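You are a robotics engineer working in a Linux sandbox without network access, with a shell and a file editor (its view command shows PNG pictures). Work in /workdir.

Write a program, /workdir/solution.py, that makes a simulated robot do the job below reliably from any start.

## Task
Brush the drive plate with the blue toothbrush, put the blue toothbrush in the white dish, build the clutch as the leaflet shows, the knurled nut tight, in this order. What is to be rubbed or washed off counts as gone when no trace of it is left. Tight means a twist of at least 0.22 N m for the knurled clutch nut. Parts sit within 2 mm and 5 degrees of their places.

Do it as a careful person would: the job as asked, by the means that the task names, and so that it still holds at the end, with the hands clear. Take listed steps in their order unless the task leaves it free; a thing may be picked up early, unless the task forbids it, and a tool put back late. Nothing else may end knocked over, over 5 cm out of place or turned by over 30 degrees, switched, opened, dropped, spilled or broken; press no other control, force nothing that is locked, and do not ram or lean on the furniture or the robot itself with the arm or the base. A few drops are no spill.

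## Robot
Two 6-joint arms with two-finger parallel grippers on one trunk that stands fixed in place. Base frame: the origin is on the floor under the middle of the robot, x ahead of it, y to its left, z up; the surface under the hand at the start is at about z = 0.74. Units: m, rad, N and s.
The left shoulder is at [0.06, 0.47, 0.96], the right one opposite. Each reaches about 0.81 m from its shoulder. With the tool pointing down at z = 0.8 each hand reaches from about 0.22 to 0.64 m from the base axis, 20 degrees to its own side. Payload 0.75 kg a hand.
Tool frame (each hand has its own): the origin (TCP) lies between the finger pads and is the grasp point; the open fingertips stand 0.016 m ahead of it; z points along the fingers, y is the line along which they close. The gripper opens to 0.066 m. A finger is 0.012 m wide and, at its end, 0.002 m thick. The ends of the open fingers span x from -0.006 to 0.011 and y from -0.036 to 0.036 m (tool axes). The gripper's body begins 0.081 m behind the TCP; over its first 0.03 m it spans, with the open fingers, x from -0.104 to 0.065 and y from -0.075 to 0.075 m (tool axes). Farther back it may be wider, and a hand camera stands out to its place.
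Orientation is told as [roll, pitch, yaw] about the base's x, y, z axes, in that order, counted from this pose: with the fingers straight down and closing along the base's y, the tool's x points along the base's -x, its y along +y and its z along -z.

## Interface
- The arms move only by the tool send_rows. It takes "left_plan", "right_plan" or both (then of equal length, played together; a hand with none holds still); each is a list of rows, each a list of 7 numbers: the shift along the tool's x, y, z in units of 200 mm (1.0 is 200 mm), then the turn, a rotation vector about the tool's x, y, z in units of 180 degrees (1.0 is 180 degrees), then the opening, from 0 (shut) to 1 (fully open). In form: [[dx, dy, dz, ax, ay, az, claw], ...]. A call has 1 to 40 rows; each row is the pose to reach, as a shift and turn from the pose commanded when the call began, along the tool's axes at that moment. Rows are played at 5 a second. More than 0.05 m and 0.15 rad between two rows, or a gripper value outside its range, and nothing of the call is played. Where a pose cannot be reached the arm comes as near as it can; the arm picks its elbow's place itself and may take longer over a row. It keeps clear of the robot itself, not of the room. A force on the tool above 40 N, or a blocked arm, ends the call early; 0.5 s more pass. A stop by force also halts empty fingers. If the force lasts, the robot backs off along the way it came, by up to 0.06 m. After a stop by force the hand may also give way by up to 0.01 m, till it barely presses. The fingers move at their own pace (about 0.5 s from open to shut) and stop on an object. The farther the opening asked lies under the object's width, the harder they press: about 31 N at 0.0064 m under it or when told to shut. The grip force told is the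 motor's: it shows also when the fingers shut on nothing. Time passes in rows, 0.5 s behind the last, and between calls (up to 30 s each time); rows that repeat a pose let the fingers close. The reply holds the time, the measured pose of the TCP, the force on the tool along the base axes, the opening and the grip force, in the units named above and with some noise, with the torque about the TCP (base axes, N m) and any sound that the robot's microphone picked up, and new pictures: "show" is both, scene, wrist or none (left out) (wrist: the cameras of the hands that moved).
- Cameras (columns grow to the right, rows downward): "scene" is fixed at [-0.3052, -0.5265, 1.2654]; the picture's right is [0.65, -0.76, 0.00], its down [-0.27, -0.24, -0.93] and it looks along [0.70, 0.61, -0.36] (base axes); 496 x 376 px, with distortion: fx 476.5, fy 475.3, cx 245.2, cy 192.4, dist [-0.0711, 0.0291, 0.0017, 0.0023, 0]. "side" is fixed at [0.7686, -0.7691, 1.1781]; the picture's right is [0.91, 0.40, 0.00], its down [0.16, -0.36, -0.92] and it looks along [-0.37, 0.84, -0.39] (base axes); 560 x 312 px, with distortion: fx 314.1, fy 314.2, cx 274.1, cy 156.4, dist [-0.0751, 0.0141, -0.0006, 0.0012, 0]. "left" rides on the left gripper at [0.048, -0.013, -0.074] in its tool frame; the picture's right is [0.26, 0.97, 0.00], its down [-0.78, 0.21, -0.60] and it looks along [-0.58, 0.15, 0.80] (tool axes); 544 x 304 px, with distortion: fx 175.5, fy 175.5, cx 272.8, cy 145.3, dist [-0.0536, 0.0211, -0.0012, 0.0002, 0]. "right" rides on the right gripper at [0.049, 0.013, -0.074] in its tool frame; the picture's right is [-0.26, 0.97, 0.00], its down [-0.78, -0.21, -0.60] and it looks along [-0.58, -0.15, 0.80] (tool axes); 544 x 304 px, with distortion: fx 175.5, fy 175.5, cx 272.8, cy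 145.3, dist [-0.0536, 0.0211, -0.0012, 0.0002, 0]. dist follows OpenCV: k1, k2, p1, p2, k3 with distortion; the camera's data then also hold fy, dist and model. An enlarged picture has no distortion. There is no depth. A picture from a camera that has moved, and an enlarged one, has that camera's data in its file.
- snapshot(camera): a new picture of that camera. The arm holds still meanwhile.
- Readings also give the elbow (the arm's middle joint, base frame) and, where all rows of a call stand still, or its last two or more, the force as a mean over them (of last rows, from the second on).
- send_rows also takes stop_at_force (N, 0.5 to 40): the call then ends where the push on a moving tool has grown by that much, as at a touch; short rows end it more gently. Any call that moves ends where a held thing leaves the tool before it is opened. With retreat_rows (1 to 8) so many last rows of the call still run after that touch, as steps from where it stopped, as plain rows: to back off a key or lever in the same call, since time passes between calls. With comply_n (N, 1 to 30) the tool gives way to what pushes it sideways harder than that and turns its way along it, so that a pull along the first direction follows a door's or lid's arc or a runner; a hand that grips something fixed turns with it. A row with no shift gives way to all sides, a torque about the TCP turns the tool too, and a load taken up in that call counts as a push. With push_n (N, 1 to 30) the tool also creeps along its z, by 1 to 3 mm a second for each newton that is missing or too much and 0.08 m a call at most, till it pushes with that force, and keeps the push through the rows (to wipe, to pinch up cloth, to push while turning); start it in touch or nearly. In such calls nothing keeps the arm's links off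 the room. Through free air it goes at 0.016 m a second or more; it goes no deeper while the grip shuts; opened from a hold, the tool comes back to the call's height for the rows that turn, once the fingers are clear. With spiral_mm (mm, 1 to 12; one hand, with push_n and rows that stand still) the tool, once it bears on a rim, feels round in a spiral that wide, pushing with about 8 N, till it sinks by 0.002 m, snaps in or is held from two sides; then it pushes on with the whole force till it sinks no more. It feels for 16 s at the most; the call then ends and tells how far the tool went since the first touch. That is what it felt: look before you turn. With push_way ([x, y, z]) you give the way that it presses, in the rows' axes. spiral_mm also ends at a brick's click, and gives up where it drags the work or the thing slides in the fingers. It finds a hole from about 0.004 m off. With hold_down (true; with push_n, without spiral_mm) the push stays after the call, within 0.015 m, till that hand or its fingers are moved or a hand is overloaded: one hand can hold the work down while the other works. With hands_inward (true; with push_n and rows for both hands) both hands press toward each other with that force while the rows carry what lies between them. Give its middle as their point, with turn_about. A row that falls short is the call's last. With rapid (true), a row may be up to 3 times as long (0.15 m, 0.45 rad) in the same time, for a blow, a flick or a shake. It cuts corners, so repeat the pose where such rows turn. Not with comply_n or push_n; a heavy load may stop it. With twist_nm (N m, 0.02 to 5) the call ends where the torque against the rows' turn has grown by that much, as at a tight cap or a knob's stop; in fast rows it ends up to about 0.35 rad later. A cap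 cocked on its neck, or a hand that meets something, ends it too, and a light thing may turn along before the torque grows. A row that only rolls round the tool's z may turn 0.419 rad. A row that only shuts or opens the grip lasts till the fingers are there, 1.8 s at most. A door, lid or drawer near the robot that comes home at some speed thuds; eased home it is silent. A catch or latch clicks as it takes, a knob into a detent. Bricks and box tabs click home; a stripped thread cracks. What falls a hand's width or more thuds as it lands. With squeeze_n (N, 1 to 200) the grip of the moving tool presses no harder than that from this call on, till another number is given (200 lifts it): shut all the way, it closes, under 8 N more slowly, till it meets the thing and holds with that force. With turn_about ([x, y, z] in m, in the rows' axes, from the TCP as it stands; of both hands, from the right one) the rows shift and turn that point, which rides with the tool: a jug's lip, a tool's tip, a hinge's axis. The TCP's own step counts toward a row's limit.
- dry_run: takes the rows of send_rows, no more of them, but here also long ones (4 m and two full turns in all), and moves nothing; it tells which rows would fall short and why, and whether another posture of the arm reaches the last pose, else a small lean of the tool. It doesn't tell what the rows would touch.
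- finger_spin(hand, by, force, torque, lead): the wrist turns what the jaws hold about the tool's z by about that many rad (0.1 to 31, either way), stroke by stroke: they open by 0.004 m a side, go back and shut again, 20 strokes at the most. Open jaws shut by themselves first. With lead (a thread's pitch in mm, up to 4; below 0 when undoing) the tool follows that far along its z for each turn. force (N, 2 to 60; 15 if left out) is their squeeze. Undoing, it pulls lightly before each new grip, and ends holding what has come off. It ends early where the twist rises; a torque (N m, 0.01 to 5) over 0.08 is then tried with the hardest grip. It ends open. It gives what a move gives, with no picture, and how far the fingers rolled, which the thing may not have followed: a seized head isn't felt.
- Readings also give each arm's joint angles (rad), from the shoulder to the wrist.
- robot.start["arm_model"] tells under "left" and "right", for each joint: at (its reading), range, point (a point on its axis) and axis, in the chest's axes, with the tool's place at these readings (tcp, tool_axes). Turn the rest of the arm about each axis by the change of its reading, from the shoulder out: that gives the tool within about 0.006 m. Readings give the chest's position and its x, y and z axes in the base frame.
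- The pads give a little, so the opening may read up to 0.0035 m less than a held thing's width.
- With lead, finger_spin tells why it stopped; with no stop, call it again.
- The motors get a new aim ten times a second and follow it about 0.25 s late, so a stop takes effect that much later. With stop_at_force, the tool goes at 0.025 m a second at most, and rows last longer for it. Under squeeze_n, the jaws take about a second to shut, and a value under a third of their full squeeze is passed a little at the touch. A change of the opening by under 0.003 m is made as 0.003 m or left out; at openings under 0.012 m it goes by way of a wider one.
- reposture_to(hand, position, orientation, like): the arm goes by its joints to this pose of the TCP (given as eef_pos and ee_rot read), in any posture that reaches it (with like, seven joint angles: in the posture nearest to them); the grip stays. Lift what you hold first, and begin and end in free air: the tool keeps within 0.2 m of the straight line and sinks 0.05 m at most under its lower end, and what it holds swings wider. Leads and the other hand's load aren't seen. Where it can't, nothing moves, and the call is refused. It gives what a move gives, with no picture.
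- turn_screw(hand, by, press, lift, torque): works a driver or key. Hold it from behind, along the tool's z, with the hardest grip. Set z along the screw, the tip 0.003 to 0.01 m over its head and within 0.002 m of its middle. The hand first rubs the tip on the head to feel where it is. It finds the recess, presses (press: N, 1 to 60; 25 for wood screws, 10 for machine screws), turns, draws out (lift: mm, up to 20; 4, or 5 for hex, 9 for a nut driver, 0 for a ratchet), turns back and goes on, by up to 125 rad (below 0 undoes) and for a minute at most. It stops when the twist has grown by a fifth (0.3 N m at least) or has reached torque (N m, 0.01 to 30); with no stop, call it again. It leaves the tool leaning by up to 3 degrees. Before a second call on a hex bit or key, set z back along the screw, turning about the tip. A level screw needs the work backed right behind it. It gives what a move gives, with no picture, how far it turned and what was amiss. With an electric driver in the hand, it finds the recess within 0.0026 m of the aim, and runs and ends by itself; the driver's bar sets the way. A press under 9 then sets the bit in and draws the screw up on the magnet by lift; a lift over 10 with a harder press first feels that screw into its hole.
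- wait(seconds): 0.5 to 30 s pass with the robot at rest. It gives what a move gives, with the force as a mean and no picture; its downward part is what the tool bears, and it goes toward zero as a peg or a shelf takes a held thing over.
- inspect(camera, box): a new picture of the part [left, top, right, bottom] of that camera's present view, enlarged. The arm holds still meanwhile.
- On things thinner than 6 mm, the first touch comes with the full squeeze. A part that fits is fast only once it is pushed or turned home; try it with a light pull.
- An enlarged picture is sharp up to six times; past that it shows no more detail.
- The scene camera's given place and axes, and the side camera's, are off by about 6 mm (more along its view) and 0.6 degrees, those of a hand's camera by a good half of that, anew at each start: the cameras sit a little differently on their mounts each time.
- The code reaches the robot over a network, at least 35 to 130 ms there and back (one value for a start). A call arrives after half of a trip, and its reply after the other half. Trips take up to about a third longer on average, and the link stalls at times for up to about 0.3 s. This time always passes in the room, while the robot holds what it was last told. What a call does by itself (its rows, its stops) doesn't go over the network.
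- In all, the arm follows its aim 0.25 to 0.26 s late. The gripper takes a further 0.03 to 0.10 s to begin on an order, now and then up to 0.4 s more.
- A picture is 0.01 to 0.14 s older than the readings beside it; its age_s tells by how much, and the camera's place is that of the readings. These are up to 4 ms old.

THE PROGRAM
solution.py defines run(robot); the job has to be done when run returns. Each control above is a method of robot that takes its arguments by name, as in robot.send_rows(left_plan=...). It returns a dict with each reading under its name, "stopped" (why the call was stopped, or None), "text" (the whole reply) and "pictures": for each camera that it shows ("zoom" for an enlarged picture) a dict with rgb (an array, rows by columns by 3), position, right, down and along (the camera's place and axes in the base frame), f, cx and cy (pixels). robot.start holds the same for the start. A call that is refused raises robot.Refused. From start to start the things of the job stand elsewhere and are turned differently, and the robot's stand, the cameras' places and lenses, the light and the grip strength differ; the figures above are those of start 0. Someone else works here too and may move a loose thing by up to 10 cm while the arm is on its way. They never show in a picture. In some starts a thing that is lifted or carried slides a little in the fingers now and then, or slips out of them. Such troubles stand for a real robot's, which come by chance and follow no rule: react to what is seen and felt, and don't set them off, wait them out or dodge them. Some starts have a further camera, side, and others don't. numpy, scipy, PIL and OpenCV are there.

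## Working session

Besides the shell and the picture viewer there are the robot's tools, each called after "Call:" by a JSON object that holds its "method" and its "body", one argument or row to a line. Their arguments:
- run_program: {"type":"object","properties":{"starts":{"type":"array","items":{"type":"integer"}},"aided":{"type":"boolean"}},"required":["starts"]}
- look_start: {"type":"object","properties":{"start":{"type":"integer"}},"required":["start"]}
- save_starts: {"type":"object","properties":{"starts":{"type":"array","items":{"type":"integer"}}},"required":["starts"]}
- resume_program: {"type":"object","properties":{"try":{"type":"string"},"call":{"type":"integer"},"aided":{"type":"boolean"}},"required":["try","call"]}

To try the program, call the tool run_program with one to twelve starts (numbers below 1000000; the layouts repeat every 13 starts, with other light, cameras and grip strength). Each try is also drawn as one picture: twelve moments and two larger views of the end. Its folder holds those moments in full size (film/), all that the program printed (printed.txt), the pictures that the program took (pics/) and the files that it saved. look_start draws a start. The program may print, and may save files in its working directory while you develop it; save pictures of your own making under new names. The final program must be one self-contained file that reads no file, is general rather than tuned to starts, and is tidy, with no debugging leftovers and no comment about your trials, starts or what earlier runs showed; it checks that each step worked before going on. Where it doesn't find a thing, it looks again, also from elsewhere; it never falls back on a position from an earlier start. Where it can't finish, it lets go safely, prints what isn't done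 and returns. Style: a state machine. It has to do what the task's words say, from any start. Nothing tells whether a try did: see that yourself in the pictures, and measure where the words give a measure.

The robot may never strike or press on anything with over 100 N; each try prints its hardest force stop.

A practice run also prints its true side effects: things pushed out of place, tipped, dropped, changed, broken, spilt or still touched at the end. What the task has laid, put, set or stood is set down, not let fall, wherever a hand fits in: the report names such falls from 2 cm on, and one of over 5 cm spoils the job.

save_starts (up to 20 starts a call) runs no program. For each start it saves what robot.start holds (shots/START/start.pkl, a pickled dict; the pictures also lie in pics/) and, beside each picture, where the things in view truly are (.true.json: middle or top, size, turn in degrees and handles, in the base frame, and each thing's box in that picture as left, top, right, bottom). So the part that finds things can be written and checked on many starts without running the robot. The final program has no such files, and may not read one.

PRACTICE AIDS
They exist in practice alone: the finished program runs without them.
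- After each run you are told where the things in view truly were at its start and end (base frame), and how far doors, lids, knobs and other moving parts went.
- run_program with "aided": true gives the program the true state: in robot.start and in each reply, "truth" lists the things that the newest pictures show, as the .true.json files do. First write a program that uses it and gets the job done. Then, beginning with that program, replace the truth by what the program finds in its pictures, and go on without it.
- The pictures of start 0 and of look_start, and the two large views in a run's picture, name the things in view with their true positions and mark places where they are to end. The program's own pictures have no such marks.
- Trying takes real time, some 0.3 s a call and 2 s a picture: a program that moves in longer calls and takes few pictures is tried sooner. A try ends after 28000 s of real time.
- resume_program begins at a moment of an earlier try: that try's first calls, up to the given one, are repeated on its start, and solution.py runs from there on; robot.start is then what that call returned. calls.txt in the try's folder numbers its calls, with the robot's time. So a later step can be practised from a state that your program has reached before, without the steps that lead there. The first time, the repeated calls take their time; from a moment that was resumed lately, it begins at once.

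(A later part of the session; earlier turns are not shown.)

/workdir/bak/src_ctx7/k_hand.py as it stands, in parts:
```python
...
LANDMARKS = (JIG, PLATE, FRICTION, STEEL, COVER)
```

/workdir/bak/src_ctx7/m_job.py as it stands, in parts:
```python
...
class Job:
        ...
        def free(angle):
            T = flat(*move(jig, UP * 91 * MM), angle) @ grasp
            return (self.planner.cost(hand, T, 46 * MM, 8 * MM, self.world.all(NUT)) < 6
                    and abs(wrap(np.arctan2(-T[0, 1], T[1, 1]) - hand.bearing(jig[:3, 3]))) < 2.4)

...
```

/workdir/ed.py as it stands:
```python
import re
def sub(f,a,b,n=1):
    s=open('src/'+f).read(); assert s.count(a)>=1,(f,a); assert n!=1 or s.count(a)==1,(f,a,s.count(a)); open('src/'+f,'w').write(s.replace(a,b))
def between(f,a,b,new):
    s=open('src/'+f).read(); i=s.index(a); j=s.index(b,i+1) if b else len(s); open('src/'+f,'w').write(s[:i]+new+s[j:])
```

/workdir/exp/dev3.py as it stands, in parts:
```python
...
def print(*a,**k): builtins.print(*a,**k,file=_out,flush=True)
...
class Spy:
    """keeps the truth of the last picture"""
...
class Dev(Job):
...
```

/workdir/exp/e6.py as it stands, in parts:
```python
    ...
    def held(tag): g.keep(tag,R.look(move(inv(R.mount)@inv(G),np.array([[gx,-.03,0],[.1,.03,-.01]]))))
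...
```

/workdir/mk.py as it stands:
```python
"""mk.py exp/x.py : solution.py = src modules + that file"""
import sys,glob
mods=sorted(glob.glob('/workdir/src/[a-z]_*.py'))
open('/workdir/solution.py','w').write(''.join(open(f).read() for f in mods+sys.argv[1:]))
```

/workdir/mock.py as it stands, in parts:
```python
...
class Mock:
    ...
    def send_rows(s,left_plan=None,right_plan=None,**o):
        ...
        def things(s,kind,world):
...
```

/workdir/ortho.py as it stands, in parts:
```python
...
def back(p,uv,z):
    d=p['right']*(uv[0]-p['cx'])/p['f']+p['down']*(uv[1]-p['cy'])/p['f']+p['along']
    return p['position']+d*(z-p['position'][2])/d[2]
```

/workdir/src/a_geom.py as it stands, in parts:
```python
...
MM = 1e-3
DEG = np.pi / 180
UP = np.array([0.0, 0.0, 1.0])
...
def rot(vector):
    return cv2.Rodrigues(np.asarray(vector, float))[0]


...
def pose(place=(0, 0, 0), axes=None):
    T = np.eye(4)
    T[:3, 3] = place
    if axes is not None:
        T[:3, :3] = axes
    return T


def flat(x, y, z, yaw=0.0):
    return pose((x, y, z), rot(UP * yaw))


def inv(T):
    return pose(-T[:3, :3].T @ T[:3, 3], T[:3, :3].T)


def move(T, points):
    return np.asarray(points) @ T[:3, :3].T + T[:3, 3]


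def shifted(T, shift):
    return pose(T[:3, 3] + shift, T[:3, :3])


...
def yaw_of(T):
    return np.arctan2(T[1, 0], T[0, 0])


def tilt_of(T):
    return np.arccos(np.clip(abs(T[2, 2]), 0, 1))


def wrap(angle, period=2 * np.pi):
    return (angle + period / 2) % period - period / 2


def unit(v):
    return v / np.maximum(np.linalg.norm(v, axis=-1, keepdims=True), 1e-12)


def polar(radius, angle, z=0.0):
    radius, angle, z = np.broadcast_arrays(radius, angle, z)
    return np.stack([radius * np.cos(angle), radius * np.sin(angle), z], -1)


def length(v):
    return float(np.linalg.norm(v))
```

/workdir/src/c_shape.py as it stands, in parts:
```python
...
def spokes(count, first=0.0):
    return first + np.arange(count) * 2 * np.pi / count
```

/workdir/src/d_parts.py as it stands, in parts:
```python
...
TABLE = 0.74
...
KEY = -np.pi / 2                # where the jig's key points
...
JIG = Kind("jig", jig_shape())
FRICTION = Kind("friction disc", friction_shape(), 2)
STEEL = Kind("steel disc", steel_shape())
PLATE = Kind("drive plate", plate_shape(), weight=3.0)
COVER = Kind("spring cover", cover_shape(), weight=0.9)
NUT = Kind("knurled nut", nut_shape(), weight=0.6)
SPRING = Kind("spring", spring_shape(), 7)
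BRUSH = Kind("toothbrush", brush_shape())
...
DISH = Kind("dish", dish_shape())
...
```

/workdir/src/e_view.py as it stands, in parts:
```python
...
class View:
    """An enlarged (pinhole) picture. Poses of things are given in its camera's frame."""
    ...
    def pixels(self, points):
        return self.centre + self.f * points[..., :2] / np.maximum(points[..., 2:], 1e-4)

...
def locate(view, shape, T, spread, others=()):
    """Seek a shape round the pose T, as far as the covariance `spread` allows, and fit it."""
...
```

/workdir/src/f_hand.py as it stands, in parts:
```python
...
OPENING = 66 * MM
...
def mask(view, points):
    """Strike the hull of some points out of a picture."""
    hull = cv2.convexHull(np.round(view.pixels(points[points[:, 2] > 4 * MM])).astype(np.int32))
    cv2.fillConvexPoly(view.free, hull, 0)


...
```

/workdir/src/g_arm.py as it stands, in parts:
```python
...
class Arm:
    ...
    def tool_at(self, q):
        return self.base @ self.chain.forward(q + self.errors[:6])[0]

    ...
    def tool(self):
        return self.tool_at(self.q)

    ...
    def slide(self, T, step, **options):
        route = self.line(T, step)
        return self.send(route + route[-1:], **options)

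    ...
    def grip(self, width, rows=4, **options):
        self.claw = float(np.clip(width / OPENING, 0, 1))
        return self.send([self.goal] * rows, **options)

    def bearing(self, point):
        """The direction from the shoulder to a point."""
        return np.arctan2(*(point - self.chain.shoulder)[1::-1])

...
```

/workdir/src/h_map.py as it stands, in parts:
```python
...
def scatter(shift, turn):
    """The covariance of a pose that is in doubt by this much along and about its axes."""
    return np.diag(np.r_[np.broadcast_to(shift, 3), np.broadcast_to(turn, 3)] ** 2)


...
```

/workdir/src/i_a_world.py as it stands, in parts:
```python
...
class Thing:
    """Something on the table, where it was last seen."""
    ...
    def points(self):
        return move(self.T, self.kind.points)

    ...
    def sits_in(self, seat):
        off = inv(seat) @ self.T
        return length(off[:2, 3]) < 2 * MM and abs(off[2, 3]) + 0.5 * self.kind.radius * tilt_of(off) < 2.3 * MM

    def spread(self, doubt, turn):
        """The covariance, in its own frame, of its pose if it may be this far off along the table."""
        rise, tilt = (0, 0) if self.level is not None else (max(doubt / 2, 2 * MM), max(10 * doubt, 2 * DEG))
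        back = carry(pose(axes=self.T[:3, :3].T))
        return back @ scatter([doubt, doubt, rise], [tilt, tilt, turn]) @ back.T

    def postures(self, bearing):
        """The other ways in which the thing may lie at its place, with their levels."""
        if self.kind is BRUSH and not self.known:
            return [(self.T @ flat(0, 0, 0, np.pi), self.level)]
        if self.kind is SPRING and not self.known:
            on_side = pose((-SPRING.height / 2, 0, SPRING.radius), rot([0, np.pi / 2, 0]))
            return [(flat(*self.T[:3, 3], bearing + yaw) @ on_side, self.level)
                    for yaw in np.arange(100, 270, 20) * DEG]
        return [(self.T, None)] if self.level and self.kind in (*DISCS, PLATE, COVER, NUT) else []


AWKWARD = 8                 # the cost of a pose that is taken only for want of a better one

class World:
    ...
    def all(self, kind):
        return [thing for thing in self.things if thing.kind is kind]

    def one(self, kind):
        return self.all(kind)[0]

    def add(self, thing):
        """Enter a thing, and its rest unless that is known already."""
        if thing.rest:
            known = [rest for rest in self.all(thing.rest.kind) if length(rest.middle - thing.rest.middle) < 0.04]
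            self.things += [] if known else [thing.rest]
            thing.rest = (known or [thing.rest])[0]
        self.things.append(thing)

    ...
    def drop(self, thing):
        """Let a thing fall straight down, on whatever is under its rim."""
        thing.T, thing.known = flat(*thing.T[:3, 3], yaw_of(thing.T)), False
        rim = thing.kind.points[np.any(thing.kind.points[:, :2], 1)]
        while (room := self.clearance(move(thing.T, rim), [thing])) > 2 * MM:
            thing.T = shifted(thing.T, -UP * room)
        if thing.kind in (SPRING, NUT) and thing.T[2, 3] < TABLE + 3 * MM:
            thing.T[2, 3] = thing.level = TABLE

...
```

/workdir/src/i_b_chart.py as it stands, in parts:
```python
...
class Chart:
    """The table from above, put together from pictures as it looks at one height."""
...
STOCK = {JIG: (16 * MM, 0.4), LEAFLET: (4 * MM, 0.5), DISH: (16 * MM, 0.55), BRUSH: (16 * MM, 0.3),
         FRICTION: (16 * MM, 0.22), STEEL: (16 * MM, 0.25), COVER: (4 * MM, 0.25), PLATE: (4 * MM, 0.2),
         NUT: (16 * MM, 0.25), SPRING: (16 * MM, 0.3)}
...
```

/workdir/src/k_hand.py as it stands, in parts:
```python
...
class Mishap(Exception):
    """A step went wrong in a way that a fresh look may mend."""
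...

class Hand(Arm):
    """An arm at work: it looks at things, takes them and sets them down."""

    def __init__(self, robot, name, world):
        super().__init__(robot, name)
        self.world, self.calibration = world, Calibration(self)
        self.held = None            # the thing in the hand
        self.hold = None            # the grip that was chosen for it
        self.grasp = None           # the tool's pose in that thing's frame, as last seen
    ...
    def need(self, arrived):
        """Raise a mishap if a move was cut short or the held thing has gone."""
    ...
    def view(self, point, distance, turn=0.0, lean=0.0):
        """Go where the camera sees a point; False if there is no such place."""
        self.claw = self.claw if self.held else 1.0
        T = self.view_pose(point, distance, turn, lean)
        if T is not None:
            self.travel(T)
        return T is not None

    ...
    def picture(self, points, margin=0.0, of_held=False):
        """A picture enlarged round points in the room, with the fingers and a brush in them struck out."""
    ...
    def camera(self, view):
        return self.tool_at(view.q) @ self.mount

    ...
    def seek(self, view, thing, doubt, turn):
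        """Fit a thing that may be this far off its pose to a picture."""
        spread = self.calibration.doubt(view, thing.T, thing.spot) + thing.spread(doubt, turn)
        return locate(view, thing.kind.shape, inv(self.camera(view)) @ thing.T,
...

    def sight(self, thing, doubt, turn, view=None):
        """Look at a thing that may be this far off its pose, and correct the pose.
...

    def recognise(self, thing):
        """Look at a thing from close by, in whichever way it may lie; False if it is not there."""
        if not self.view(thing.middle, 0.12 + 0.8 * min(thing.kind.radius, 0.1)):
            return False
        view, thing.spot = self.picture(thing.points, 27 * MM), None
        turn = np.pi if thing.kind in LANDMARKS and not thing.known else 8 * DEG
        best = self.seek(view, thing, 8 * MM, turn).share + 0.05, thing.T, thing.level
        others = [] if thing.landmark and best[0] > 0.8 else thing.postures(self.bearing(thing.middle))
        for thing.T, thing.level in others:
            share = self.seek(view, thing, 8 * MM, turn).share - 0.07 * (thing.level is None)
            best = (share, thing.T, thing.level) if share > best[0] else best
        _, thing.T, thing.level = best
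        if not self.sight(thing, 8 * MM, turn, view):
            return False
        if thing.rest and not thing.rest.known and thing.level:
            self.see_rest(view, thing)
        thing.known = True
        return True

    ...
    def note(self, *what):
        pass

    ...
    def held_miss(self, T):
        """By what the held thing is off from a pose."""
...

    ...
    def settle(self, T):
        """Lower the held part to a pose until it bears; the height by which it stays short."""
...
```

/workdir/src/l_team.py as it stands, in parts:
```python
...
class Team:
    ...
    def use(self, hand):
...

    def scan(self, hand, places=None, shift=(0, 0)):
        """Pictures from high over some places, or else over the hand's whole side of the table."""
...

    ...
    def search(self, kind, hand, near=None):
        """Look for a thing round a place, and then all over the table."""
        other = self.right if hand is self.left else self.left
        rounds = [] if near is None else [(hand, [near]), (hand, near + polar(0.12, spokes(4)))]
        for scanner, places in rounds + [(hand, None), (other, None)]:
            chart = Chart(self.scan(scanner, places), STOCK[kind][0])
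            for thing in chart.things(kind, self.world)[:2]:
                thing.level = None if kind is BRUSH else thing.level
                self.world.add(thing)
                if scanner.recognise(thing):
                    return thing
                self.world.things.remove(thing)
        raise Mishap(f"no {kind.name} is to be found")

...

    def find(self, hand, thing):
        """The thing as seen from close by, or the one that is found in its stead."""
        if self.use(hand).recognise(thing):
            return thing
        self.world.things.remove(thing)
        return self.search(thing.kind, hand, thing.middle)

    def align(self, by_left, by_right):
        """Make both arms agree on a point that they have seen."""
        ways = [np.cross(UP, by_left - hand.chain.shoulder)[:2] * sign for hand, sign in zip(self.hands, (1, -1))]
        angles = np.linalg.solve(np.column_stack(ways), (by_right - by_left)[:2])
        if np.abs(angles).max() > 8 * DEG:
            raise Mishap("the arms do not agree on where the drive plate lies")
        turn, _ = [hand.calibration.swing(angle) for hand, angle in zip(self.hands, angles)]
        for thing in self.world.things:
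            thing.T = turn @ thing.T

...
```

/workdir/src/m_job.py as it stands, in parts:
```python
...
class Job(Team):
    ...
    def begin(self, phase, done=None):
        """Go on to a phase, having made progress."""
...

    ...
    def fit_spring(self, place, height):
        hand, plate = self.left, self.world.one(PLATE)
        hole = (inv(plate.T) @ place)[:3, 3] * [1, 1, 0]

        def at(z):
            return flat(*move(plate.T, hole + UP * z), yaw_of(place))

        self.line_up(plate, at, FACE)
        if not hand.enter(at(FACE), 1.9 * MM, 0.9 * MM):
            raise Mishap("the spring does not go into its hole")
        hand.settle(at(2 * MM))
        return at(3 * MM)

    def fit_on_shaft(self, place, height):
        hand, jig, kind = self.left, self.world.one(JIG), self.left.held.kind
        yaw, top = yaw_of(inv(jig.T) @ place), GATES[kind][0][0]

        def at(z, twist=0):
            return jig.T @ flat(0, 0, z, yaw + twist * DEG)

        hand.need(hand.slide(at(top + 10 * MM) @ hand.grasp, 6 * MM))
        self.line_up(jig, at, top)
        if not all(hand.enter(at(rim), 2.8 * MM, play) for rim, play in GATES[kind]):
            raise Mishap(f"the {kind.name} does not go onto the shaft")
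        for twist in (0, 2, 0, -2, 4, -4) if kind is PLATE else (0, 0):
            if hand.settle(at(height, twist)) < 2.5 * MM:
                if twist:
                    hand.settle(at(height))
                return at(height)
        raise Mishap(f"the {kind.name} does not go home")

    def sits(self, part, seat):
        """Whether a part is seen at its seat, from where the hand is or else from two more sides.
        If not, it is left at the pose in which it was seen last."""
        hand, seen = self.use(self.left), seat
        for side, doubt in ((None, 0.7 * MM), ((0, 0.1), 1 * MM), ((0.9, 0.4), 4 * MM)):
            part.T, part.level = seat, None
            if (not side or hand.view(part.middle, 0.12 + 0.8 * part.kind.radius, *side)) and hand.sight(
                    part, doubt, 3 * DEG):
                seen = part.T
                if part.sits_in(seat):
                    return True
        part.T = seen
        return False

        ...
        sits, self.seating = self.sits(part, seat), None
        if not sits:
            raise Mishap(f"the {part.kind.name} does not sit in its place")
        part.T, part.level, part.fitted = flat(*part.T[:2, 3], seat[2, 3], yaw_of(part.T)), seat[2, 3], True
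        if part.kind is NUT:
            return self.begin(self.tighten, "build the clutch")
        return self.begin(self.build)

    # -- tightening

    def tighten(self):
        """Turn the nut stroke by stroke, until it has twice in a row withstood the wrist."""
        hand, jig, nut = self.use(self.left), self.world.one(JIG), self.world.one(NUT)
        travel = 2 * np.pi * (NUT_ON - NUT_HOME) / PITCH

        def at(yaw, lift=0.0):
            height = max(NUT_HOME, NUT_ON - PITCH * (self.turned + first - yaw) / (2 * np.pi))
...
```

```bash
cd /workdir && cat lib.py && cat > t21.py <<'EOF'
# multi-posture recognition of dropped discs on logged pictures
from lib import *
import pickle,sys,time
np.set_printoptions(precision=1,suppress=True,linewidth=190)
def load(l):
    v=View(dict(rgb=l['rgb'],f=l['f'],cx=l['c'][0],cy=l['c'][1],right=l['told'][:3,0],down=l['told'][:3,1],along=l['told'][:3,2],position=l['told'][:3,3])); v.free=np.unpackbits(l['free'])[:v.free.size].reshape(v.free.shape); return v
if __name__=='__main__':
  for run,idx,jig in (('032_start64',(79,80,108,110),(.521,.224)),('032_start53',(71,),(.618,.068)),('031_start43',(73,75,127),None)):
    D=pickle.load(open(f'runs/{run}/log.pkl','rb'))['log']
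    for i in idx:
        l=D[i]; kind=STEEL if 'steel' in l['tag'] else FRICTION; v=load(l); prior=l.get('prior',D[i-1].get('prior')); back=inv(l['cam'])
        hid=[(JIG.shape,back@flat(*jig,TABLE))] if jig else []
        th=Thing(kind,prior,None); out=[]; t=time.time()
        for lean in np.r_[[[0,0,0]],polar(.2,spokes(6)),polar(.4,spokes(10))]:
            th.T=pose(prior[:3,3],rot(lean)@flat(0,0,0,yaw_of(prior))[:3,:3]); f=locate(v,kind.shape,back@th.T,th.spread(12*MM,3*DEG)+scatter(.5*MM,.3*DEG),hid); out.append((f.share,l['cam']@f.T))
        s,T=max(out,key=lambda o:o[0]); th.T=T; f=locate(v,kind.shape,back@T,th.spread(4*MM,np.pi)+scatter(.5*MM,.3*DEG),hid); T=l['cam']@f.T
        print(run,i,' '.join('%.0f'%(o[0]*100) for o in out),'-> %.2f'%f.share,(T[:3,3]-UP*TABLE)*1e3,'%.0f'%(tilt_of(T)/DEG),'%.1fs'%(time.time()-t))
EOF
python3 t21.py
```

```text
import glob,os
for _f in sorted(glob.glob('/workdir/src/[a-z]_*.py')): exec(compile(open(_f).read(),_f,'exec'),globals())
032_start64 79 15 59 17 20 23 23 26 62 33 50 24 34 23 41 91 90 60 -> 0.90 [505.1 227.1  52.5] 12 3.3s
032_start64 80 36 39 26 40 40 99 99 100 100 99 100 99 99 99 99 99 100 -> 0.99 [504.7 227.5  53.1] 11 2.4s
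032_start64 108 38 37 50 43 43 90 36 50 47 47 44 36 53 88 90 90 50 -> 0.91 [519.  223.2  58.5] 11 4.1s
032_start64 110 25 54 53 48 81 60 58 53 56 56 56 47 50 59 89 86 57 -> 0.88 [518.9 223.3  58.5] 11 3.6s
032_start53 71 48 88 30 36 32 43 95 59 33 39 34 34 34 43 48 54 68 -> 0.95 [614.1  61.3  52.9] 9 4.1s
031_start43 73 97 97 97 91 97 97 97 97 97 33 29 29 32 39 44 97 97 -> 0.97 [551.3 488.3  11.4] 12 4.4s
031_start43 75 99 99 99 99 99 99 99 99 99 98 34 29 33 99 43 37 99 -> 0.99 [551.3 488.1  11.6] 12 4.5s
031_start43 127 96 96 96 88 96 96 96 96 96 96 28 28 29 34 39 97 96 -> 0.97 [550.8 487.9  11.2] 12 5.4s
```

```bash
cd /workdir && for f in runs/026*/out.txt runs/031*/out.txt runs/032*/out.txt; do echo $f $(grep -E 'sight drive plate.*T\([0-9]+,[0-9]+,69\)' $f | grep -oE ' y-?[0-9]+/-?[0-9]+' | tr -d 'y' | tr '\n' ' '); done; python3 - <<'EOF'
import pickle,glob,collections,numpy as np
S=collections.defaultdict(list)
for f in sorted(glob.glob('runs/03[12]*/log.pkl')):
    for l in pickle.load(open(f,'rb'))['log']:
        if 'share' in l and l['tag'].startswith('sight'): S[(l['by'],l['tag'][6:])].append(l['share'])
for k in sorted(S): v=np.sort(S[k]); print(k,len(v),np.round(v[:6],2),'med %.2f'%np.median(v))
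EOF
```

```text
runs/026_start24/out.txt -90/-89 -90/-89 -90/-89 -90/-89 -90/-89 -90/-89 -90/-89 -90/-90
runs/026_start27/out.txt
runs/026_start29/out.txt -89/-90
runs/026_start33/out.txt -87/-87 -87/-88 -87/-88 -87/-88 -87/-88 -87/-88 -87/-88 -87/-88
runs/031_start40/out.txt -90/-91 -90/-91 -90/-91 -90/-91 -90/-91 -89/-89 -89/-89 -88/-89 -88/-89 -89/-90 -90/-90 -91/-91 -92/-92
runs/031_start42/out.txt -89/-89 -89/-89 -90/-90 -90/-90 -90/-90 -90/-90 -90/-90 -89/-89
runs/031_start43/out.txt
runs/031_start45/out.txt -89/-89 -89/-89 -90/-89 -90/-90 -90/-89 -90/-89 -90/-89 -90/-89
runs/032_start53/out.txt -90/-91 -90/-91 -90/-90 -87/-88 -87/-88 -87/-88
runs/032_start57/out.txt -90/-90 -90/-91 -90/-90 -90/-91 -90/-91 -90/-91 -90/-90 -90/-90
runs/032_start61/out.txt -90/-89 -90/-89 -90/-89 -90/-89 -90/-89 -90/-89 -90/-89 -90/-90
runs/032_start64/out.txt
('calibrate', 'drive plate') 40 [0.68 0.68 0.69 0.71 0.71 0.72] med 0.79
('calibrate', 'jig') 40 [0.73 0.74 0.74 0.76 0.76 0.78] med 0.84
('inspect_plate', 'drive plate') 22 [0.55 0.55 0.57 0.62 0.63 0.63] med 0.66
('line_up', 'drive plate') 45 [0.56 0.59 0.61 0.61 0.61 0.62] med 0.74
('line_up', 'jig') 37 [0.   0.   0.37 0.58 0.6  0.66] med 0.79
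('recognise', 'disc rest') 24 [0.27 0.59 0.6  0.61 0.62 0.62] med 0.65
('recognise', 'dish') 16 [0.95 0.96 0.98 0.99 1.   1.  ] med 1.00
('recognise', 'drive plate') 114 [0.11 0.18 0.2  0.43 0.48 0.57] med 0.77
('recognise', 'friction disc') 46 [0.2  0.24 0.29 0.32 0.34 0.35] med 0.52
('recognise', 'knurled nut') 5 [0.86 0.89 0.93 0.94 0.95] med 0.93
('recognise', 'spring') 56 [0.   0.88 0.89 0.89 0.89 0.89] med 0.96
('recognise', 'spring cover') 5 [0.14 0.92 0.92 0.94 0.98] med 0.92
('recognise', 'steel disc') 17 [0.86 0.9  0.91 0.91 0.91 0.93] med 0.95
('recognise', 'toothbrush') 16 [0.95 0.96 0.97 0.97 0.97 0.98] med 0.99
('sits', 'drive plate') 6 [0.81 0.82 0.82 0.84 0.87 0.87] med 0.83
('sits', 'friction disc') 19 [0.28 0.31 0.37 0.85 0.86 0.87] med 0.91
('sits', 'knurled nut') 8 [0.65 0.65 0.65 0.68 0.7  0.72] med 0.69
('sits', 'spring') 40 [0.89 0.9  0.9  0.91 0.92 0.92] med 0.96
('sits', 'spring cover') 4 [0.62 0.73 0.74 0.76] med 0.74
('sits', 'steel disc') 7 [0.82 0.85 0.86 0.86 0.91 0.95] med 0.86
('take', 'drive plate') 12 [0.69 0.77 0.83 0.83 0.83 0.84] med 0.84
('take', 'friction disc') 29 [0.21 0.22 0.22 0.24 0.25 0.28] med 0.90
('take', 'knurled nut') 5 [0.72 0.75 0.75 0.75 0.78] med 0.75
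('take', 'spring') 43 [0.86 0.86 0.87 0.88 0.88 0.89] med 0.94
('take', 'spring cover') 4 [0.8  0.87 0.91 0.94] med 0.89
('take', 'steel disc') 13 [0.82 0.87 0.87 0.88 0.88 0.89] med 0.89
('take', 'toothbrush') 8 [0.9  0.91 0.91 0.91 0.92 0.94] med 0.92
('tighten', 'jig') 4 [0.89 0.9  0.9  0.96] med 0.90
```

```bash
cd /workdir && cat > e1.py <<'EOF'
from ed import *
between('i_a_world.py','    def postures(self, bearing):','\n\nAWKWARD','''    def postures(self, bearing):
        """The other ways in which the thing may lie at its place, with their levels."""
        upright = flat(*self.T[:3, 3], yaw_of(self.T))
        if self.kind is BRUSH:
            return [(self.T @ flat(0, 0, 0, np.pi), self.level)]
        if self.kind is SPRING:
            on_side = pose((-SPRING.height / 2, 0, SPRING.radius), rot([0, np.pi / 2, 0]))
            return [(flat(*self.T[:3, 3], bearing + yaw) @ on_side, self.level)
                    for yaw in np.arange(100, 270, 20) * DEG if not self.lying]
        leans = np.r_[[[0, 0, 0]], polar(0.2, spokes(6)), polar(0.4, spokes(10))]
        return [(upright @ pose(axes=rot(lean)), None) for lean in leans if self.kind is not DISH]
''')
sub('i_a_world.py','0.5 * self.kind.radius * tilt_of(off)','0.5 * self.kind.reach * tilt_of(off)')
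between('k_hand.py','    def recognise(self, thing):','        if thing.rest and not','''    def recognise(self, thing, aside=0.0, lean=0.0):
        """Look at a thing from close by, in whichever way it may lie; False if it is not there."""
        if not self.view(thing.middle, 0.12 + 0.8 * min(thing.kind.radius, 0.1), aside, lean):
            return False
        doubt, enough = (8 * MM, PLAIN_SHARE.get(thing.kind, 0.8)) if thing.level else (14 * MM, 0.9)
        turn = np.pi if thing.kind in LANDMARKS and not thing.known else 8 * DEG
        view, thing.spot = self.picture(thing.points, 3 * doubt + 3 * MM), None
        for other in self.world.all(SPRING) if thing.kind is SPRING else []:
            if other is not thing and other.fitted:
                mask(view, move(inv(self.camera(view)), other.points))
        best, before = None, (thing.T, thing.level)
        needed = 0.0
        for thing.T, thing.level in [before] + thing.postures(self.bearing(thing.middle)):
            share = self.seek(view, thing, doubt, turn).share
            if share > max(needed + 0.07 * (thing.level != before[1]), 0.5 if thing.level else 0.66):
                best, needed = (thing.T, thing.level), share + 0.05
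                if share > enough:
                    break
        thing.T, thing.level = best or before
        if not (self.sight(thing, doubt, turn, view) and best):
            thing.T, thing.level = before
            return False
''')
sub('k_hand.py','''class Hand(Arm):''','''PLAIN_SHARE = {PLATE: 0.6, BRUSH: 0.93}       # a fit that finds this much of the outline needs no rival


class Hand(Arm):''')
between('l_team.py','    def find(self, hand, thing):','    def align','''    def find(self, hand, thing):
        """The thing as seen from close by, or the one that is found in its stead."""
        sides = [(0, 0)] if thing.level else [(0, 0), (0.9, 0.3), (-0.9, 0.2)]
        if any(self.use(hand).recognise(thing, *side) for side in sides):
            return thing
        self.world.things.remove(thing)
        try:
            return self.search(thing.kind, hand, thing.middle)
        except Mishap:
            self.world.things.append(thing)
            raise

''')
between('l_team.py','            chart = Chart(self.scan','        raise Mishap(f"no {kind','''            shots = self.scan(scanner, places)
            for height in {STOCK[kind][0], 4 * MM}:
                for thing in Chart(shots, height).things(kind, self.world)[:2]:
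                    thing.level = None if kind is BRUSH else thing.level
                    self.world.add(thing)
                    if scanner.recognise(thing):
                        return thing
                    self.world.things.remove(thing)
''')
between('m_job.py','        hand.settle(at(2 * MM))','    def fit_on_shaft','''        hand.settle(at(2 * MM))
        # The plate has play on its key. If it has come to stand askew, the spring draws it back.
        round_way = unit(np.cross(UP, plate.T[:3, :3] @ hole))
        askew = (wrap(yaw_of(inv(self.world.one(JIG).T) @ plate.T) - KEY) * length(hole)
                 + hand.held_miss(at(0)) @ round_way)
        if abs(askew) > 1.7 * MM:
            hand.need(hand.slide(shifted(hand.tool_at(hand.goal), -0.7 * askew * round_way), 1 * MM))
            hand.note("draw", askew, hand.held_miss(at(3 * MM)) @ round_way)
        return at(3 * MM)

''')
between('m_job.py','    def sits(self, part, seat):','    # -- tightening','''    def follow_plate(self):
        """See how the drive plate stands on its key now; the move by which it got there."""
        plate = self.world.one(PLATE)
        before = plate.T
        self.left.sight(plate, 0.7 * MM, 1.5 * DEG)
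        for spring in self.world.all(SPRING):
            spring.T = plate.T @ inv(before) @ spring.T if spring.fitted else spring.T
        return plate.T @ inv(before)

    def sits(self, part, seat):
        """Whether a part is seen at its seat, from where the hand is or else from two more sides.
        If not, it is left at the pose in which it was seen last."""
        hand, seen = self.use(self.left), seat
        for side, doubt in ((None, 0.7 * MM), ((0, 0.1), 1 * MM), ((0.9, 0.4), 4 * MM)):
            part.T, part.level = seat, None
            if side and not hand.view(part.middle, 0.12 + 0.8 * part.kind.radius, *side):
                continue
            if part.kind is SPRING:
                part.T = seat = self.follow_plate() @ seat
            if hand.sight(part, doubt, 3 * DEG):
                seen = part.T
                if part.sits_in(seat):
                    return True
        part.T = seen
        return False

    def check_seat(self):
        part, seat = self.seating
        sits, self.seating = self.sits(part, seat), None
        if not sits:
            raise Mishap(f"the {part.kind.name} does not sit in its place")
        part.T, part.level, part.fitted = flat(*part.T[:2, 3], seat[2, 3], yaw_of(part.T)), seat[2, 3], True
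        if part.kind is NUT:
            return self.begin(self.tighten, "build the clutch")
        return self.begin(self.build)

''')
EOF
python3 e1.py && cat > exp/drop.py <<'EOF'
# ---- injected drops, no brushing
import os
RNG=np.random.default_rng(int.from_bytes(os.urandom(4),'little'))
DROPS={FRICTION:[.8,2],STEEL:[.7,1],PLATE:[.7,1],SPRING:[.5,3],COVER:[.8,1],NUT:[.8,1],BRUSH:[0,0]}
SKIP_BRUSH=True
def _send_rows(s,**k):
    if getattr(s,'opening',None):
        plan=k.get('left_plan') or k['right_plan']
        for row in plan[-3:]: row[6]=s.opening
        s.opening=None
    return s.r.send_rows(**k)
Spy.send_rows=_send_rows
PlainHand=Hand
class Hand(PlainHand):
    fuse=None
    def burden(s,w):
        super().burden(w); s.fuse=None
        if s.held and DROPS[s.held.kind][1]>0 and RNG.random()<DROPS[s.held.kind][0]: s.fuse=int(RNG.integers(4,62))
    def send(s,route,learn=None,**o):
        if s.held and s.fuse is not None and len(route)>3:
            if s.fuse<len(route)-1:
                part=list(route[:max(4,s.fuse+3)]); kind=s.held.kind; s.fuse=None; DROPS[kind][1]-=1
                if len(part)>30: super().send(part[:-8]); part=part[-8:]
                s.robot.opening=(s.width+6*MM)/OPENING; super().send(part); s.grip(0); print('  DROP',kind.name,sys._getframe(1).f_code.co_name,np.round(((s.tool@inv(s.grasp))[:3,3]-UP*TABLE)*1e3),'w%.1f'%(s.width*1e3))
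                return s.width>.5*s.hold.width
            s.fuse-=len(route)
        return super().send(route,learn,**o)
if SKIP_BRUSH: Dev.brush=lambda s:s.begin(s.build)
EOF
python3 mk.py exp/dev3.py && python3 mock.py 1 && python3 mk.py exp/dev3.py exp/drop.py && python3 mock.py 2 && grep -E 'DROP|Trouble|Error' /tmp/mock/2/out.txt | head -20
```

```text
1 time 1573 calls 686 pics 170 The job is done.
2 time 544 calls 266 pics 95 Not done: brush the drive plate; put the toothbrush in the dish; build the clutch; tighten the nut.
  DROP spring travel [490. 106.  70.] w10.4
  DROP friction disc stroke [470. 170.  53.] w23.7
  DROP steel disc stroke [470. 170.  70.] w23.4
  DROP friction disc stroke [470. 170.  64.] w23.7
  DROP drive plate stroke [470. 170. 106.] w28.4
  DROP spring stroke [489. 203.  60.] w10.4
  DROP spring travel [491. 268.  55.] w10.4
Trouble: OpenCV(4.12.0) /io/opencv/modules/imgproc/src/drawing.cpp:2404: error: (-215:Assertion failed) points.checkVector(2, CV_32S) >= 0 in function 'fillConvexPoly'
Trouble: OpenCV(4.12.0) /io/opencv/modules/imgproc/src/drawing.cpp:2404: error: (-215:Assertion failed) points.checkVector(2, CV_32S) >= 0 in function 'fillConvexPoly'
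Trouble: OpenCV(4.12.0) /io/opencv/modules/imgproc/src/drawing.cpp:2404: error: (-215:Assertion failed) points.checkVector(2, CV_32S) >= 0 in function 'fillConvexPoly'
Trouble: OpenCV(4.12.0) /io/opencv/modules/imgproc/src/drawing.cpp:2404: error: (-215:Assertion failed) points.checkVector(2, CV_32S) >= 0 in function 'fillConvexPoly'
Trouble: OpenCV(4.12.0) /io/opencv/modules/imgproc/src/drawing.cpp:2404: error: (-215:Assertion failed) points.checkVector(2, CV_32S) >= 0 in function 'fillConvexPoly'
Trouble: OpenCV(4.12.0) /io/opencv/modules/imgproc/src/drawing.cpp:2404: error: (-215:Assertion failed) points.checkVector(2, CV_32S) >= 0 in function 'fillConvexPoly'
Trouble: OpenCV(4.12.0) /io/opencv/modules/imgproc/src/drawing.cpp:2404: error: (-215:Assertion failed) points.checkVector(2, CV_32S) >= 0 in function 'fillConvexPoly'
Trouble: OpenCV(4.12.0) /io/opencv/modules/imgproc/src/drawing.cpp:2404: error: (-215:Assertion failed) points.checkVector(2, CV_32S) >= 0 in function 'fillConvexPoly'
Trouble: OpenCV(4.12.0) /io/opencv/modules/imgproc/src/drawing.cpp:2404: error: (-215:Assertion failed) points.checkVector(2, CV_32S) >= 0 in function 'fillConvexPoly'
Trouble: OpenCV(4.12.0) /io/opencv/modules/imgproc/src/drawing.cpp:2404: error: (-215:Assertion failed) points.checkVector(2, CV_32S) >= 0 in function 'fillConvexPoly'
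```

```bash
cd /workdir && cat > e1.py <<'EOF'
from ed import *
between('f_hand.py','    hull = cv2.convexHull(np.round(view.pixels(points[','\n\ndef mask_fingers','''    pixels = view.pixels(points[points[:, 2] > 4 * MM])
    if len(pixels):
        cv2.fillConvexPoly(view.free, cv2.convexHull(np.round(pixels).astype(np.int32)), 0)
''')
EOF
python3 e1.py && sed -i 's/                return s.width>.5\*s.hold.width/                s.width=s.width*(not hasattr(s.robot.r,"truth")); return s.width>.5*s.hold.width/' exp/drop.py && python3 mk.py exp/dev3.py exp/drop.py && for l in 2 7; do python3 mock.py $l && grep -E 'DROP|Trouble|Error' /tmp/mock/$l/out.txt | uniq -c | head -30; done
```

```text
2 time 823 calls 422 pics 145 Not done: brush the drive plate; put the toothbrush in the dish; build the clutch; tighten the nut.
      1   DROP friction disc travel [538. 304.  88.] w23.7
      1 Trouble: the friction disc slipped out of the hand.
      1   DROP friction disc travel [495. 208. 135.] w23.7
      1 Trouble: the friction disc slipped out of the hand.
      1   DROP spring travel [367. 123.  47.] w10.4
      1 Trouble: the spring slipped out of the hand.
      1   DROP spring stroke [508. 176.  65.] w10.4
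      1 Trouble: the spring slipped out of the hand.
      1   DROP spring travel [491. 420.  55.] w10.4
      1 Trouble: the spring slipped out of the hand.
      1   DROP spring cover slide [470. 170.  97.] w40.0
      1 Trouble: the spring cover slipped out of the hand.
      8 Trouble: the spring cover is out of reach.
7 time 1057 calls 487 pics 150 Not done: brush the drive plate; put the toothbrush in the dish.
      1   DROP friction disc slide [520. 120.  72.] w23.7
      1 Trouble: the friction disc slipped out of the hand.
      1   DROP friction disc stroke [520. 120.  70.] w23.7
      1 Trouble: the friction disc slipped out of the hand.
      1   DROP drive plate travel [380. -20.  51.] w28.4
      1 Trouble: the drive plate slipped out of the hand.
      1   DROP spring stroke [548.  94.  65.] w10.4
      1 Trouble: the spring slipped out of the hand.
      1   DROP spring stroke [539. 153.  71.] w10.4
      1 Trouble: the spring slipped out of the hand.
      1   DROP spring stroke [484. 131.  65.] w10.4
      1 Trouble: the spring slipped out of the hand.
```

```bash
cd /workdir && cat > e1.py <<'EOF'
from ed import *
sub('i_a_world.py','''        rim = thing.kind.points[np.any(thing.kind.points[:, :2], 1)]
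''','''        rim = thing.kind.points[np.any(thing.kind.points[:, :2], 1)]
        rim = np.r_[rim, rim * [0.85, 0.85, 1]]
''')
EOF
python3 e1.py && python3 mk.py exp/dev3.py exp/drop.py && for l in 2 4; do python3 mock.py $l && grep -E 'DROP|Trouble|Error' /tmp/mock/$l/out.txt | grep -v slipped| uniq -c | head -30; done
```

```text
2 time 994 calls 490 pics 149 Not done: brush the drive plate; put the toothbrush in the dish.
      1   DROP spring travel [366. 106.  45.] w10.4
      1   DROP friction disc stroke [470. 170.  53.] w23.7
      1   DROP steel disc travel [518.  74.  69.] w23.4
      1   DROP friction disc slide [470. 170.  81.] w23.7
      1   DROP drive plate stroke [470. 170.  90.] w28.4
      1   DROP spring travel [406. 130.  79.] w10.4
      1   DROP spring stroke [456. 205.  63.] w10.4
      1   DROP spring cover travel [452. 177. 127.] w40.0
      1   DROP knurled nut travel [470. 170. 121.] w35.0
4 time 956 calls 467 pics 143 Not done: brush the drive plate; put the toothbrush in the dish.
      1   DROP friction disc travel [527. 297.  89.] w23.7
      1   DROP friction disc travel [470. 170. 113.] w23.7
      1   DROP steel disc stroke [470. 170.  70.] w23.4
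      1   DROP drive plate travel [433. 104. 117.] w28.4
      1   DROP spring stroke [467. 132.  72.] w10.4
      1   DROP spring travel [439. 149.  87.] w10.4
      1   DROP spring travel [456. 205.  75.] w10.4
      1   DROP spring cover stroke [470. 170.  93.] w40.0
```

Call:
{"method": "run_program", "body": {
  "starts": [54,56,59,62],
  "aided": true
}}

```text
start 54: the program ran to its end; ended at 1145 s after 396 calls; force stops 0; side effects: none; picture: runs/033_start54/film.png
truly, at the start (base frame, m): blue toothbrush middle [0.462, -0.114, 0.755], turned -8.0 degrees; drive plate middle [0.371, 0.003, 0.757], turned -89.0 degrees; brush dish top [0.495, -0.28, 0.744], turned -87.0 degrees; friction disc middle [0.54, 0.347, 0.756], turned -101.0 degrees; steel disc middle [0.545, -0.008, 0.755], turned -91.0 degrees; friction disc middle [0.557, 0.535, 0.756], turned -97.0 degrees; clutch spring middle [0.316, 0.532, 0.751], turned 36.0 degrees; clutch spring middle [0.382, 0.439, 0.751], turned 0.0 degrees; clutch spring middle [0.549, 0.113, 0.751], turned -105.0 degrees; clutch spring middle [0.286, 0.372, 0.751], turned -103.0 degrees; clutch spring middle [0.434, 0.36, 0.751], turned 1.0 degrees; clutch spring middle [0.38, 0.307, 0.751], turned -161.0 degrees; clutch spring middle [0.36, 0.647, 0.751], turned -68.0 degrees; spring cover middle [0.283, 0.278, 0.746], turned -120.0 degrees; knurled clutch nut middle [0.275, 0.128, 0.747], turned 34.0 degrees; brush rest middle [0.441, -0.111, 0.748], turned -8.0 degrees
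truly, at the end (base frame, m): blue toothbrush middle [0.462, -0.114, 0.755], turned -8.0 degrees; drive plate middle [0.47, 0.17, 0.809], turned -93.0 degrees; brush dish top [0.495, -0.28, 0.744], turned -87.0 degrees; friction disc middle [0.47, 0.17, 0.793], turned -135.0 degrees; steel disc middle [0.469, 0.17, 0.791], turned 150.0 degrees; friction disc middle [0.47, 0.171, 0.788], turned -91.0 degrees; clutch spring middle [0.316, 0.532, 0.751], turned 36.0 degrees; clutch spring middle [0.382, 0.439, 0.751], turned 0.0 degrees; clutch spring middle [0.458, 0.206, 0.806], turned -88.0 degrees; clutch spring middle [0.286, 0.372, 0.751], turned -103.0 degrees; clutch spring middle [0.441, 0.16, 0.804], turned -14.0 degrees; clutch spring middle [0.38, 0.307, 0.751], turned -161.0 degrees; clutch spring middle [0.36, 0.647, 0.751], turned -68.0 degrees; spring cover middle [0.283, 0.278, 0.746], turned -120.0 degrees; knurled clutch nut middle [0.275, 0.128, 0.747], turned 34.0 degrees; wooden rest middle [0.557, 0.535, 0.747], turned -97.0 degrees

start 56: the program ran to its end; ended at 4186 s after 801 calls; force stops 0; side effects: none; picture: runs/033_start56/film.png
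truly, at the start (base frame, m): blue toothbrush middle [0.382, -0.129, 0.755], turned 5.0 degrees; drive plate middle [0.346, 0.005, 0.757], turned 114.0 degrees; brush dish top [0.435, -0.24, 0.744], turned -85.0 degrees; friction disc middle [0.489, 0.344, 0.756], turned -109.0 degrees; steel disc middle [0.556, -0.021, 0.755], turned -92.0 degrees; friction disc middle [0.534, 0.527, 0.756], turned -98.0 degrees; clutch spring middle [0.331, 0.445, 0.751], turned 17.0 degrees; clutch spring middle [0.332, 0.385, 0.751], turned -80.0 degrees; clutch spring middle [0.613, 0.165, 0.751], turned -99.0 degrees; clutch spring middle [0.54, 0.062, 0.751], turned -153.0 degrees; clutch spring middle [0.554, 0.442, 0.751], turned 57.0 degrees; clutch spring middle [0.593, 0.324, 0.751], turned -24.0 degrees; clutch spring middle [0.619, 0.099, 0.751], turned -145.0 degrees; spring cover middle [0.29, 0.178, 0.746], turned 156.0 degrees; knurled clutch nut middle [0.385, 0.309, 0.747], turned 5.0 degrees; brush rest middle [0.361, -0.131, 0.748], turned 5.0 degrees
truly, at the end (base frame, m): blue toothbrush middle [0.382, -0.129, 0.755], turned 5.0 degrees; drive plate middle [0.488, 0.068, 0.784], turned 179.0 degrees; brush dish top [0.435, -0.24, 0.744], turned -85.0 degrees; friction disc middle [0.47, 0.171, 0.793], turned -128.0 degrees; steel disc middle [0.47, 0.171, 0.791], turned 150.0 degrees; friction disc middle [0.47, 0.17, 0.788], turned -135.0 degrees; clutch spring middle [0.331, 0.445, 0.751], turned 17.0 degrees; clutch spring middle [0.332, 0.385, 0.751], turned -80.0 degrees; clutch spring middle [0.613, 0.165, 0.751], turned -99.0 degrees; clutch spring middle [0.555, 0.058, 0.746], turned -108.0 degrees; clutch spring middle [0.554, 0.442, 0.751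], turned 57.0 degrees; clutch spring middle [0.593, 0.324, 0.751], turned -24.0 degrees; clutch spring middle [0.619, 0.099, 0.751], turned -145.0 degrees; spring cover middle [0.29, 0.178, 0.746], turned 156.0 degrees; knurled clutch nut middle [0.385, 0.309, 0.747], turned 5.0 degrees; wooden rest middle [0.533, 0.527, 0.747], turned -97.0 degrees

start 59: the program ran to its end; ended at 4200 s after 793 calls; force stops 0; side effects: none; picture: runs/033_start59/film.png
truly, at the start (base frame, m): blue toothbrush middle [0.438, -0.199, 0.755], turned -2.0 degrees; drive plate middle [0.358, -0.05, 0.757], turned 122.0 degrees; brush dish top [0.439, -0.312, 0.744], turned -78.0 degrees; friction disc middle [0.583, 0.262, 0.756], turned -92.0 degrees; steel disc middle [0.556, -0.103, 0.755], turned -84.0 degrees; friction disc middle [0.551, 0.499, 0.756], turned -71.0 degrees; clutch spring middle [0.663, 0.23, 0.751], turned -114.0 degrees; clutch spring middle [0.533, 0.372, 0.751], turned 74.0 degrees; clutch spring middle [0.373, 0.439, 0.751], turned -143.0 degrees; clutch spring middle [0.435, 0.417, 0.751], turned 108.0 degrees; clutch spring middle [0.684, 0.355, 0.751], turned -84.0 degrees; clutch spring middle [0.352, 0.5, 0.751], turned 101.0 degrees; clutch spring middle [0.403, 0.455, 0.751], turned 3.0 degrees; spring cover middle [0.432, 0.319, 0.746], turned -56.0 degrees; knurled clutch nut middle [0.637, 0.151, 0.747], turned -5.0 degrees; brush rest middle [0.416, -0.198, 0.748], turned -2.0 degrees
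truly, at the end (base frame, m): blue toothbrush middle [0.438, -0.199, 0.755], turned -2.0 degrees; drive plate middle [0.355, -0.046, 0.757], turned -5.0 degrees; brush dish top [0.439, -0.312, 0.744], turned -78.0 degrees; friction disc middle [0.52, 0.121, 0.788], turned -132.0 degrees; steel disc middle [0.521, 0.12, 0.791], turned -90.0 degrees; friction disc middle [0.521, 0.12, 0.793], turned 179.0 degrees; clutch spring middle [0.663, 0.23, 0.751], turned -114.0 degrees; clutch spring middle [0.533, 0.372, 0.751], turned 74.0 degrees; clutch spring middle [0.373, 0.439, 0.751], turned -143.0 degrees; clutch spring middle [0.435, 0.417, 0.751], turned 108.0 degrees; clutch spring middle [0.684, 0.355, 0.751], turned -84.0 degrees; clutch spring middle [0.352, 0.5, 0.751], turned 101.0 degrees; clutch spring middle [0.403, 0.455, 0.751], turned 3.0 degrees; spring cover middle [0.432, 0.319, 0.746], turned -56.0 degrees; knurled clutch nut middle [0.637, 0.151, 0.747], turned -5.0 degrees; white dish middle [0.439, -0.312, 0.75], turned -78.0 degrees

start 62: the program ran to its end; ended at 360 s after 142 calls; force stops 0; side effects: none; picture: runs/033_start62/film.png
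truly, at the start (base frame, m): blue toothbrush middle [0.355, -0.188, 0.755], turned -2.0 degrees; drive plate middle [0.337, -0.042, 0.757], turned -31.0 degrees; brush dish top [0.404, -0.291, 0.744], turned -87.0 degrees; friction disc middle [0.549, 0.277, 0.756], turned -75.0 degrees; steel disc middle [0.571, -0.051, 0.755], turned -111.0 degrees; friction disc middle [0.456, 0.501, 0.756], turned -68.0 degrees; clutch spring middle [0.573, 0.46, 0.751], turned 26.0 degrees; clutch spring middle [0.359, 0.258, 0.751], turned 105.0 degrees; clutch spring middle [0.284, 0.461, 0.751], turned 134.0 degrees; clutch spring middle [0.406, 0.237, 0.751], turned 169.0 degrees; clutch spring middle [0.268, 0.529, 0.751], turned -136.0 degrees; clutch spring middle [0.622, 0.508, 0.751], turned 22.0 degrees; clutch spring middle [0.435, 0.215, 0.751], turned 108.0 degrees; spring cover middle [0.307, 0.122, 0.746], turned -62.0 degrees; knurled clutch nut middle [0.317, 0.316, 0.747], turned -3.0 degrees; brush rest middle [0.334, -0.187, 0.748], turned -2.0 degrees
truly, at the end (base frame, m): blue toothbrush middle [0.355, -0.188, 0.755], turned -2.0 degrees; drive plate middle [0.337, -0.042, 0.757], turned -31.0 degrees; brush dish top [0.404, -0.291, 0.744], turned -87.0 degrees; friction disc middle [0.469, 0.12, 0.788], turned -134.0 degrees; steel disc middle [0.546, 0.019, 0.755], turned -60.0 degrees; friction disc middle [0.456, 0.501, 0.756], turned -68.0 degrees; clutch spring middle [0.573, 0.46, 0.751], turned 26.0 degrees; clutch spring middle [0.359, 0.258, 0.751], turned 105.0 degrees; clutch spring middle [0.284, 0.461, 0.751], turned 134.0 degrees; clutch spring middle [0.406, 0.237, 0.751], turned 169.0 degrees; clutch spring middle [0.268, 0.529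, 0.751], turned -136.0 degrees; clutch spring middle [0.622, 0.508, 0.751], turned 22.0 degrees; clutch spring middle [0.435, 0.215, 0.751], turned 108.0 degrees; spring cover middle [0.307, 0.122, 0.746], turned -62.0 degrees; knurled clutch nut middle [0.317, 0.316, 0.747], turned -3.0 degrees; wooden rest middle [0.456, 0.501, 0.747], turned -68.0 degrees
```

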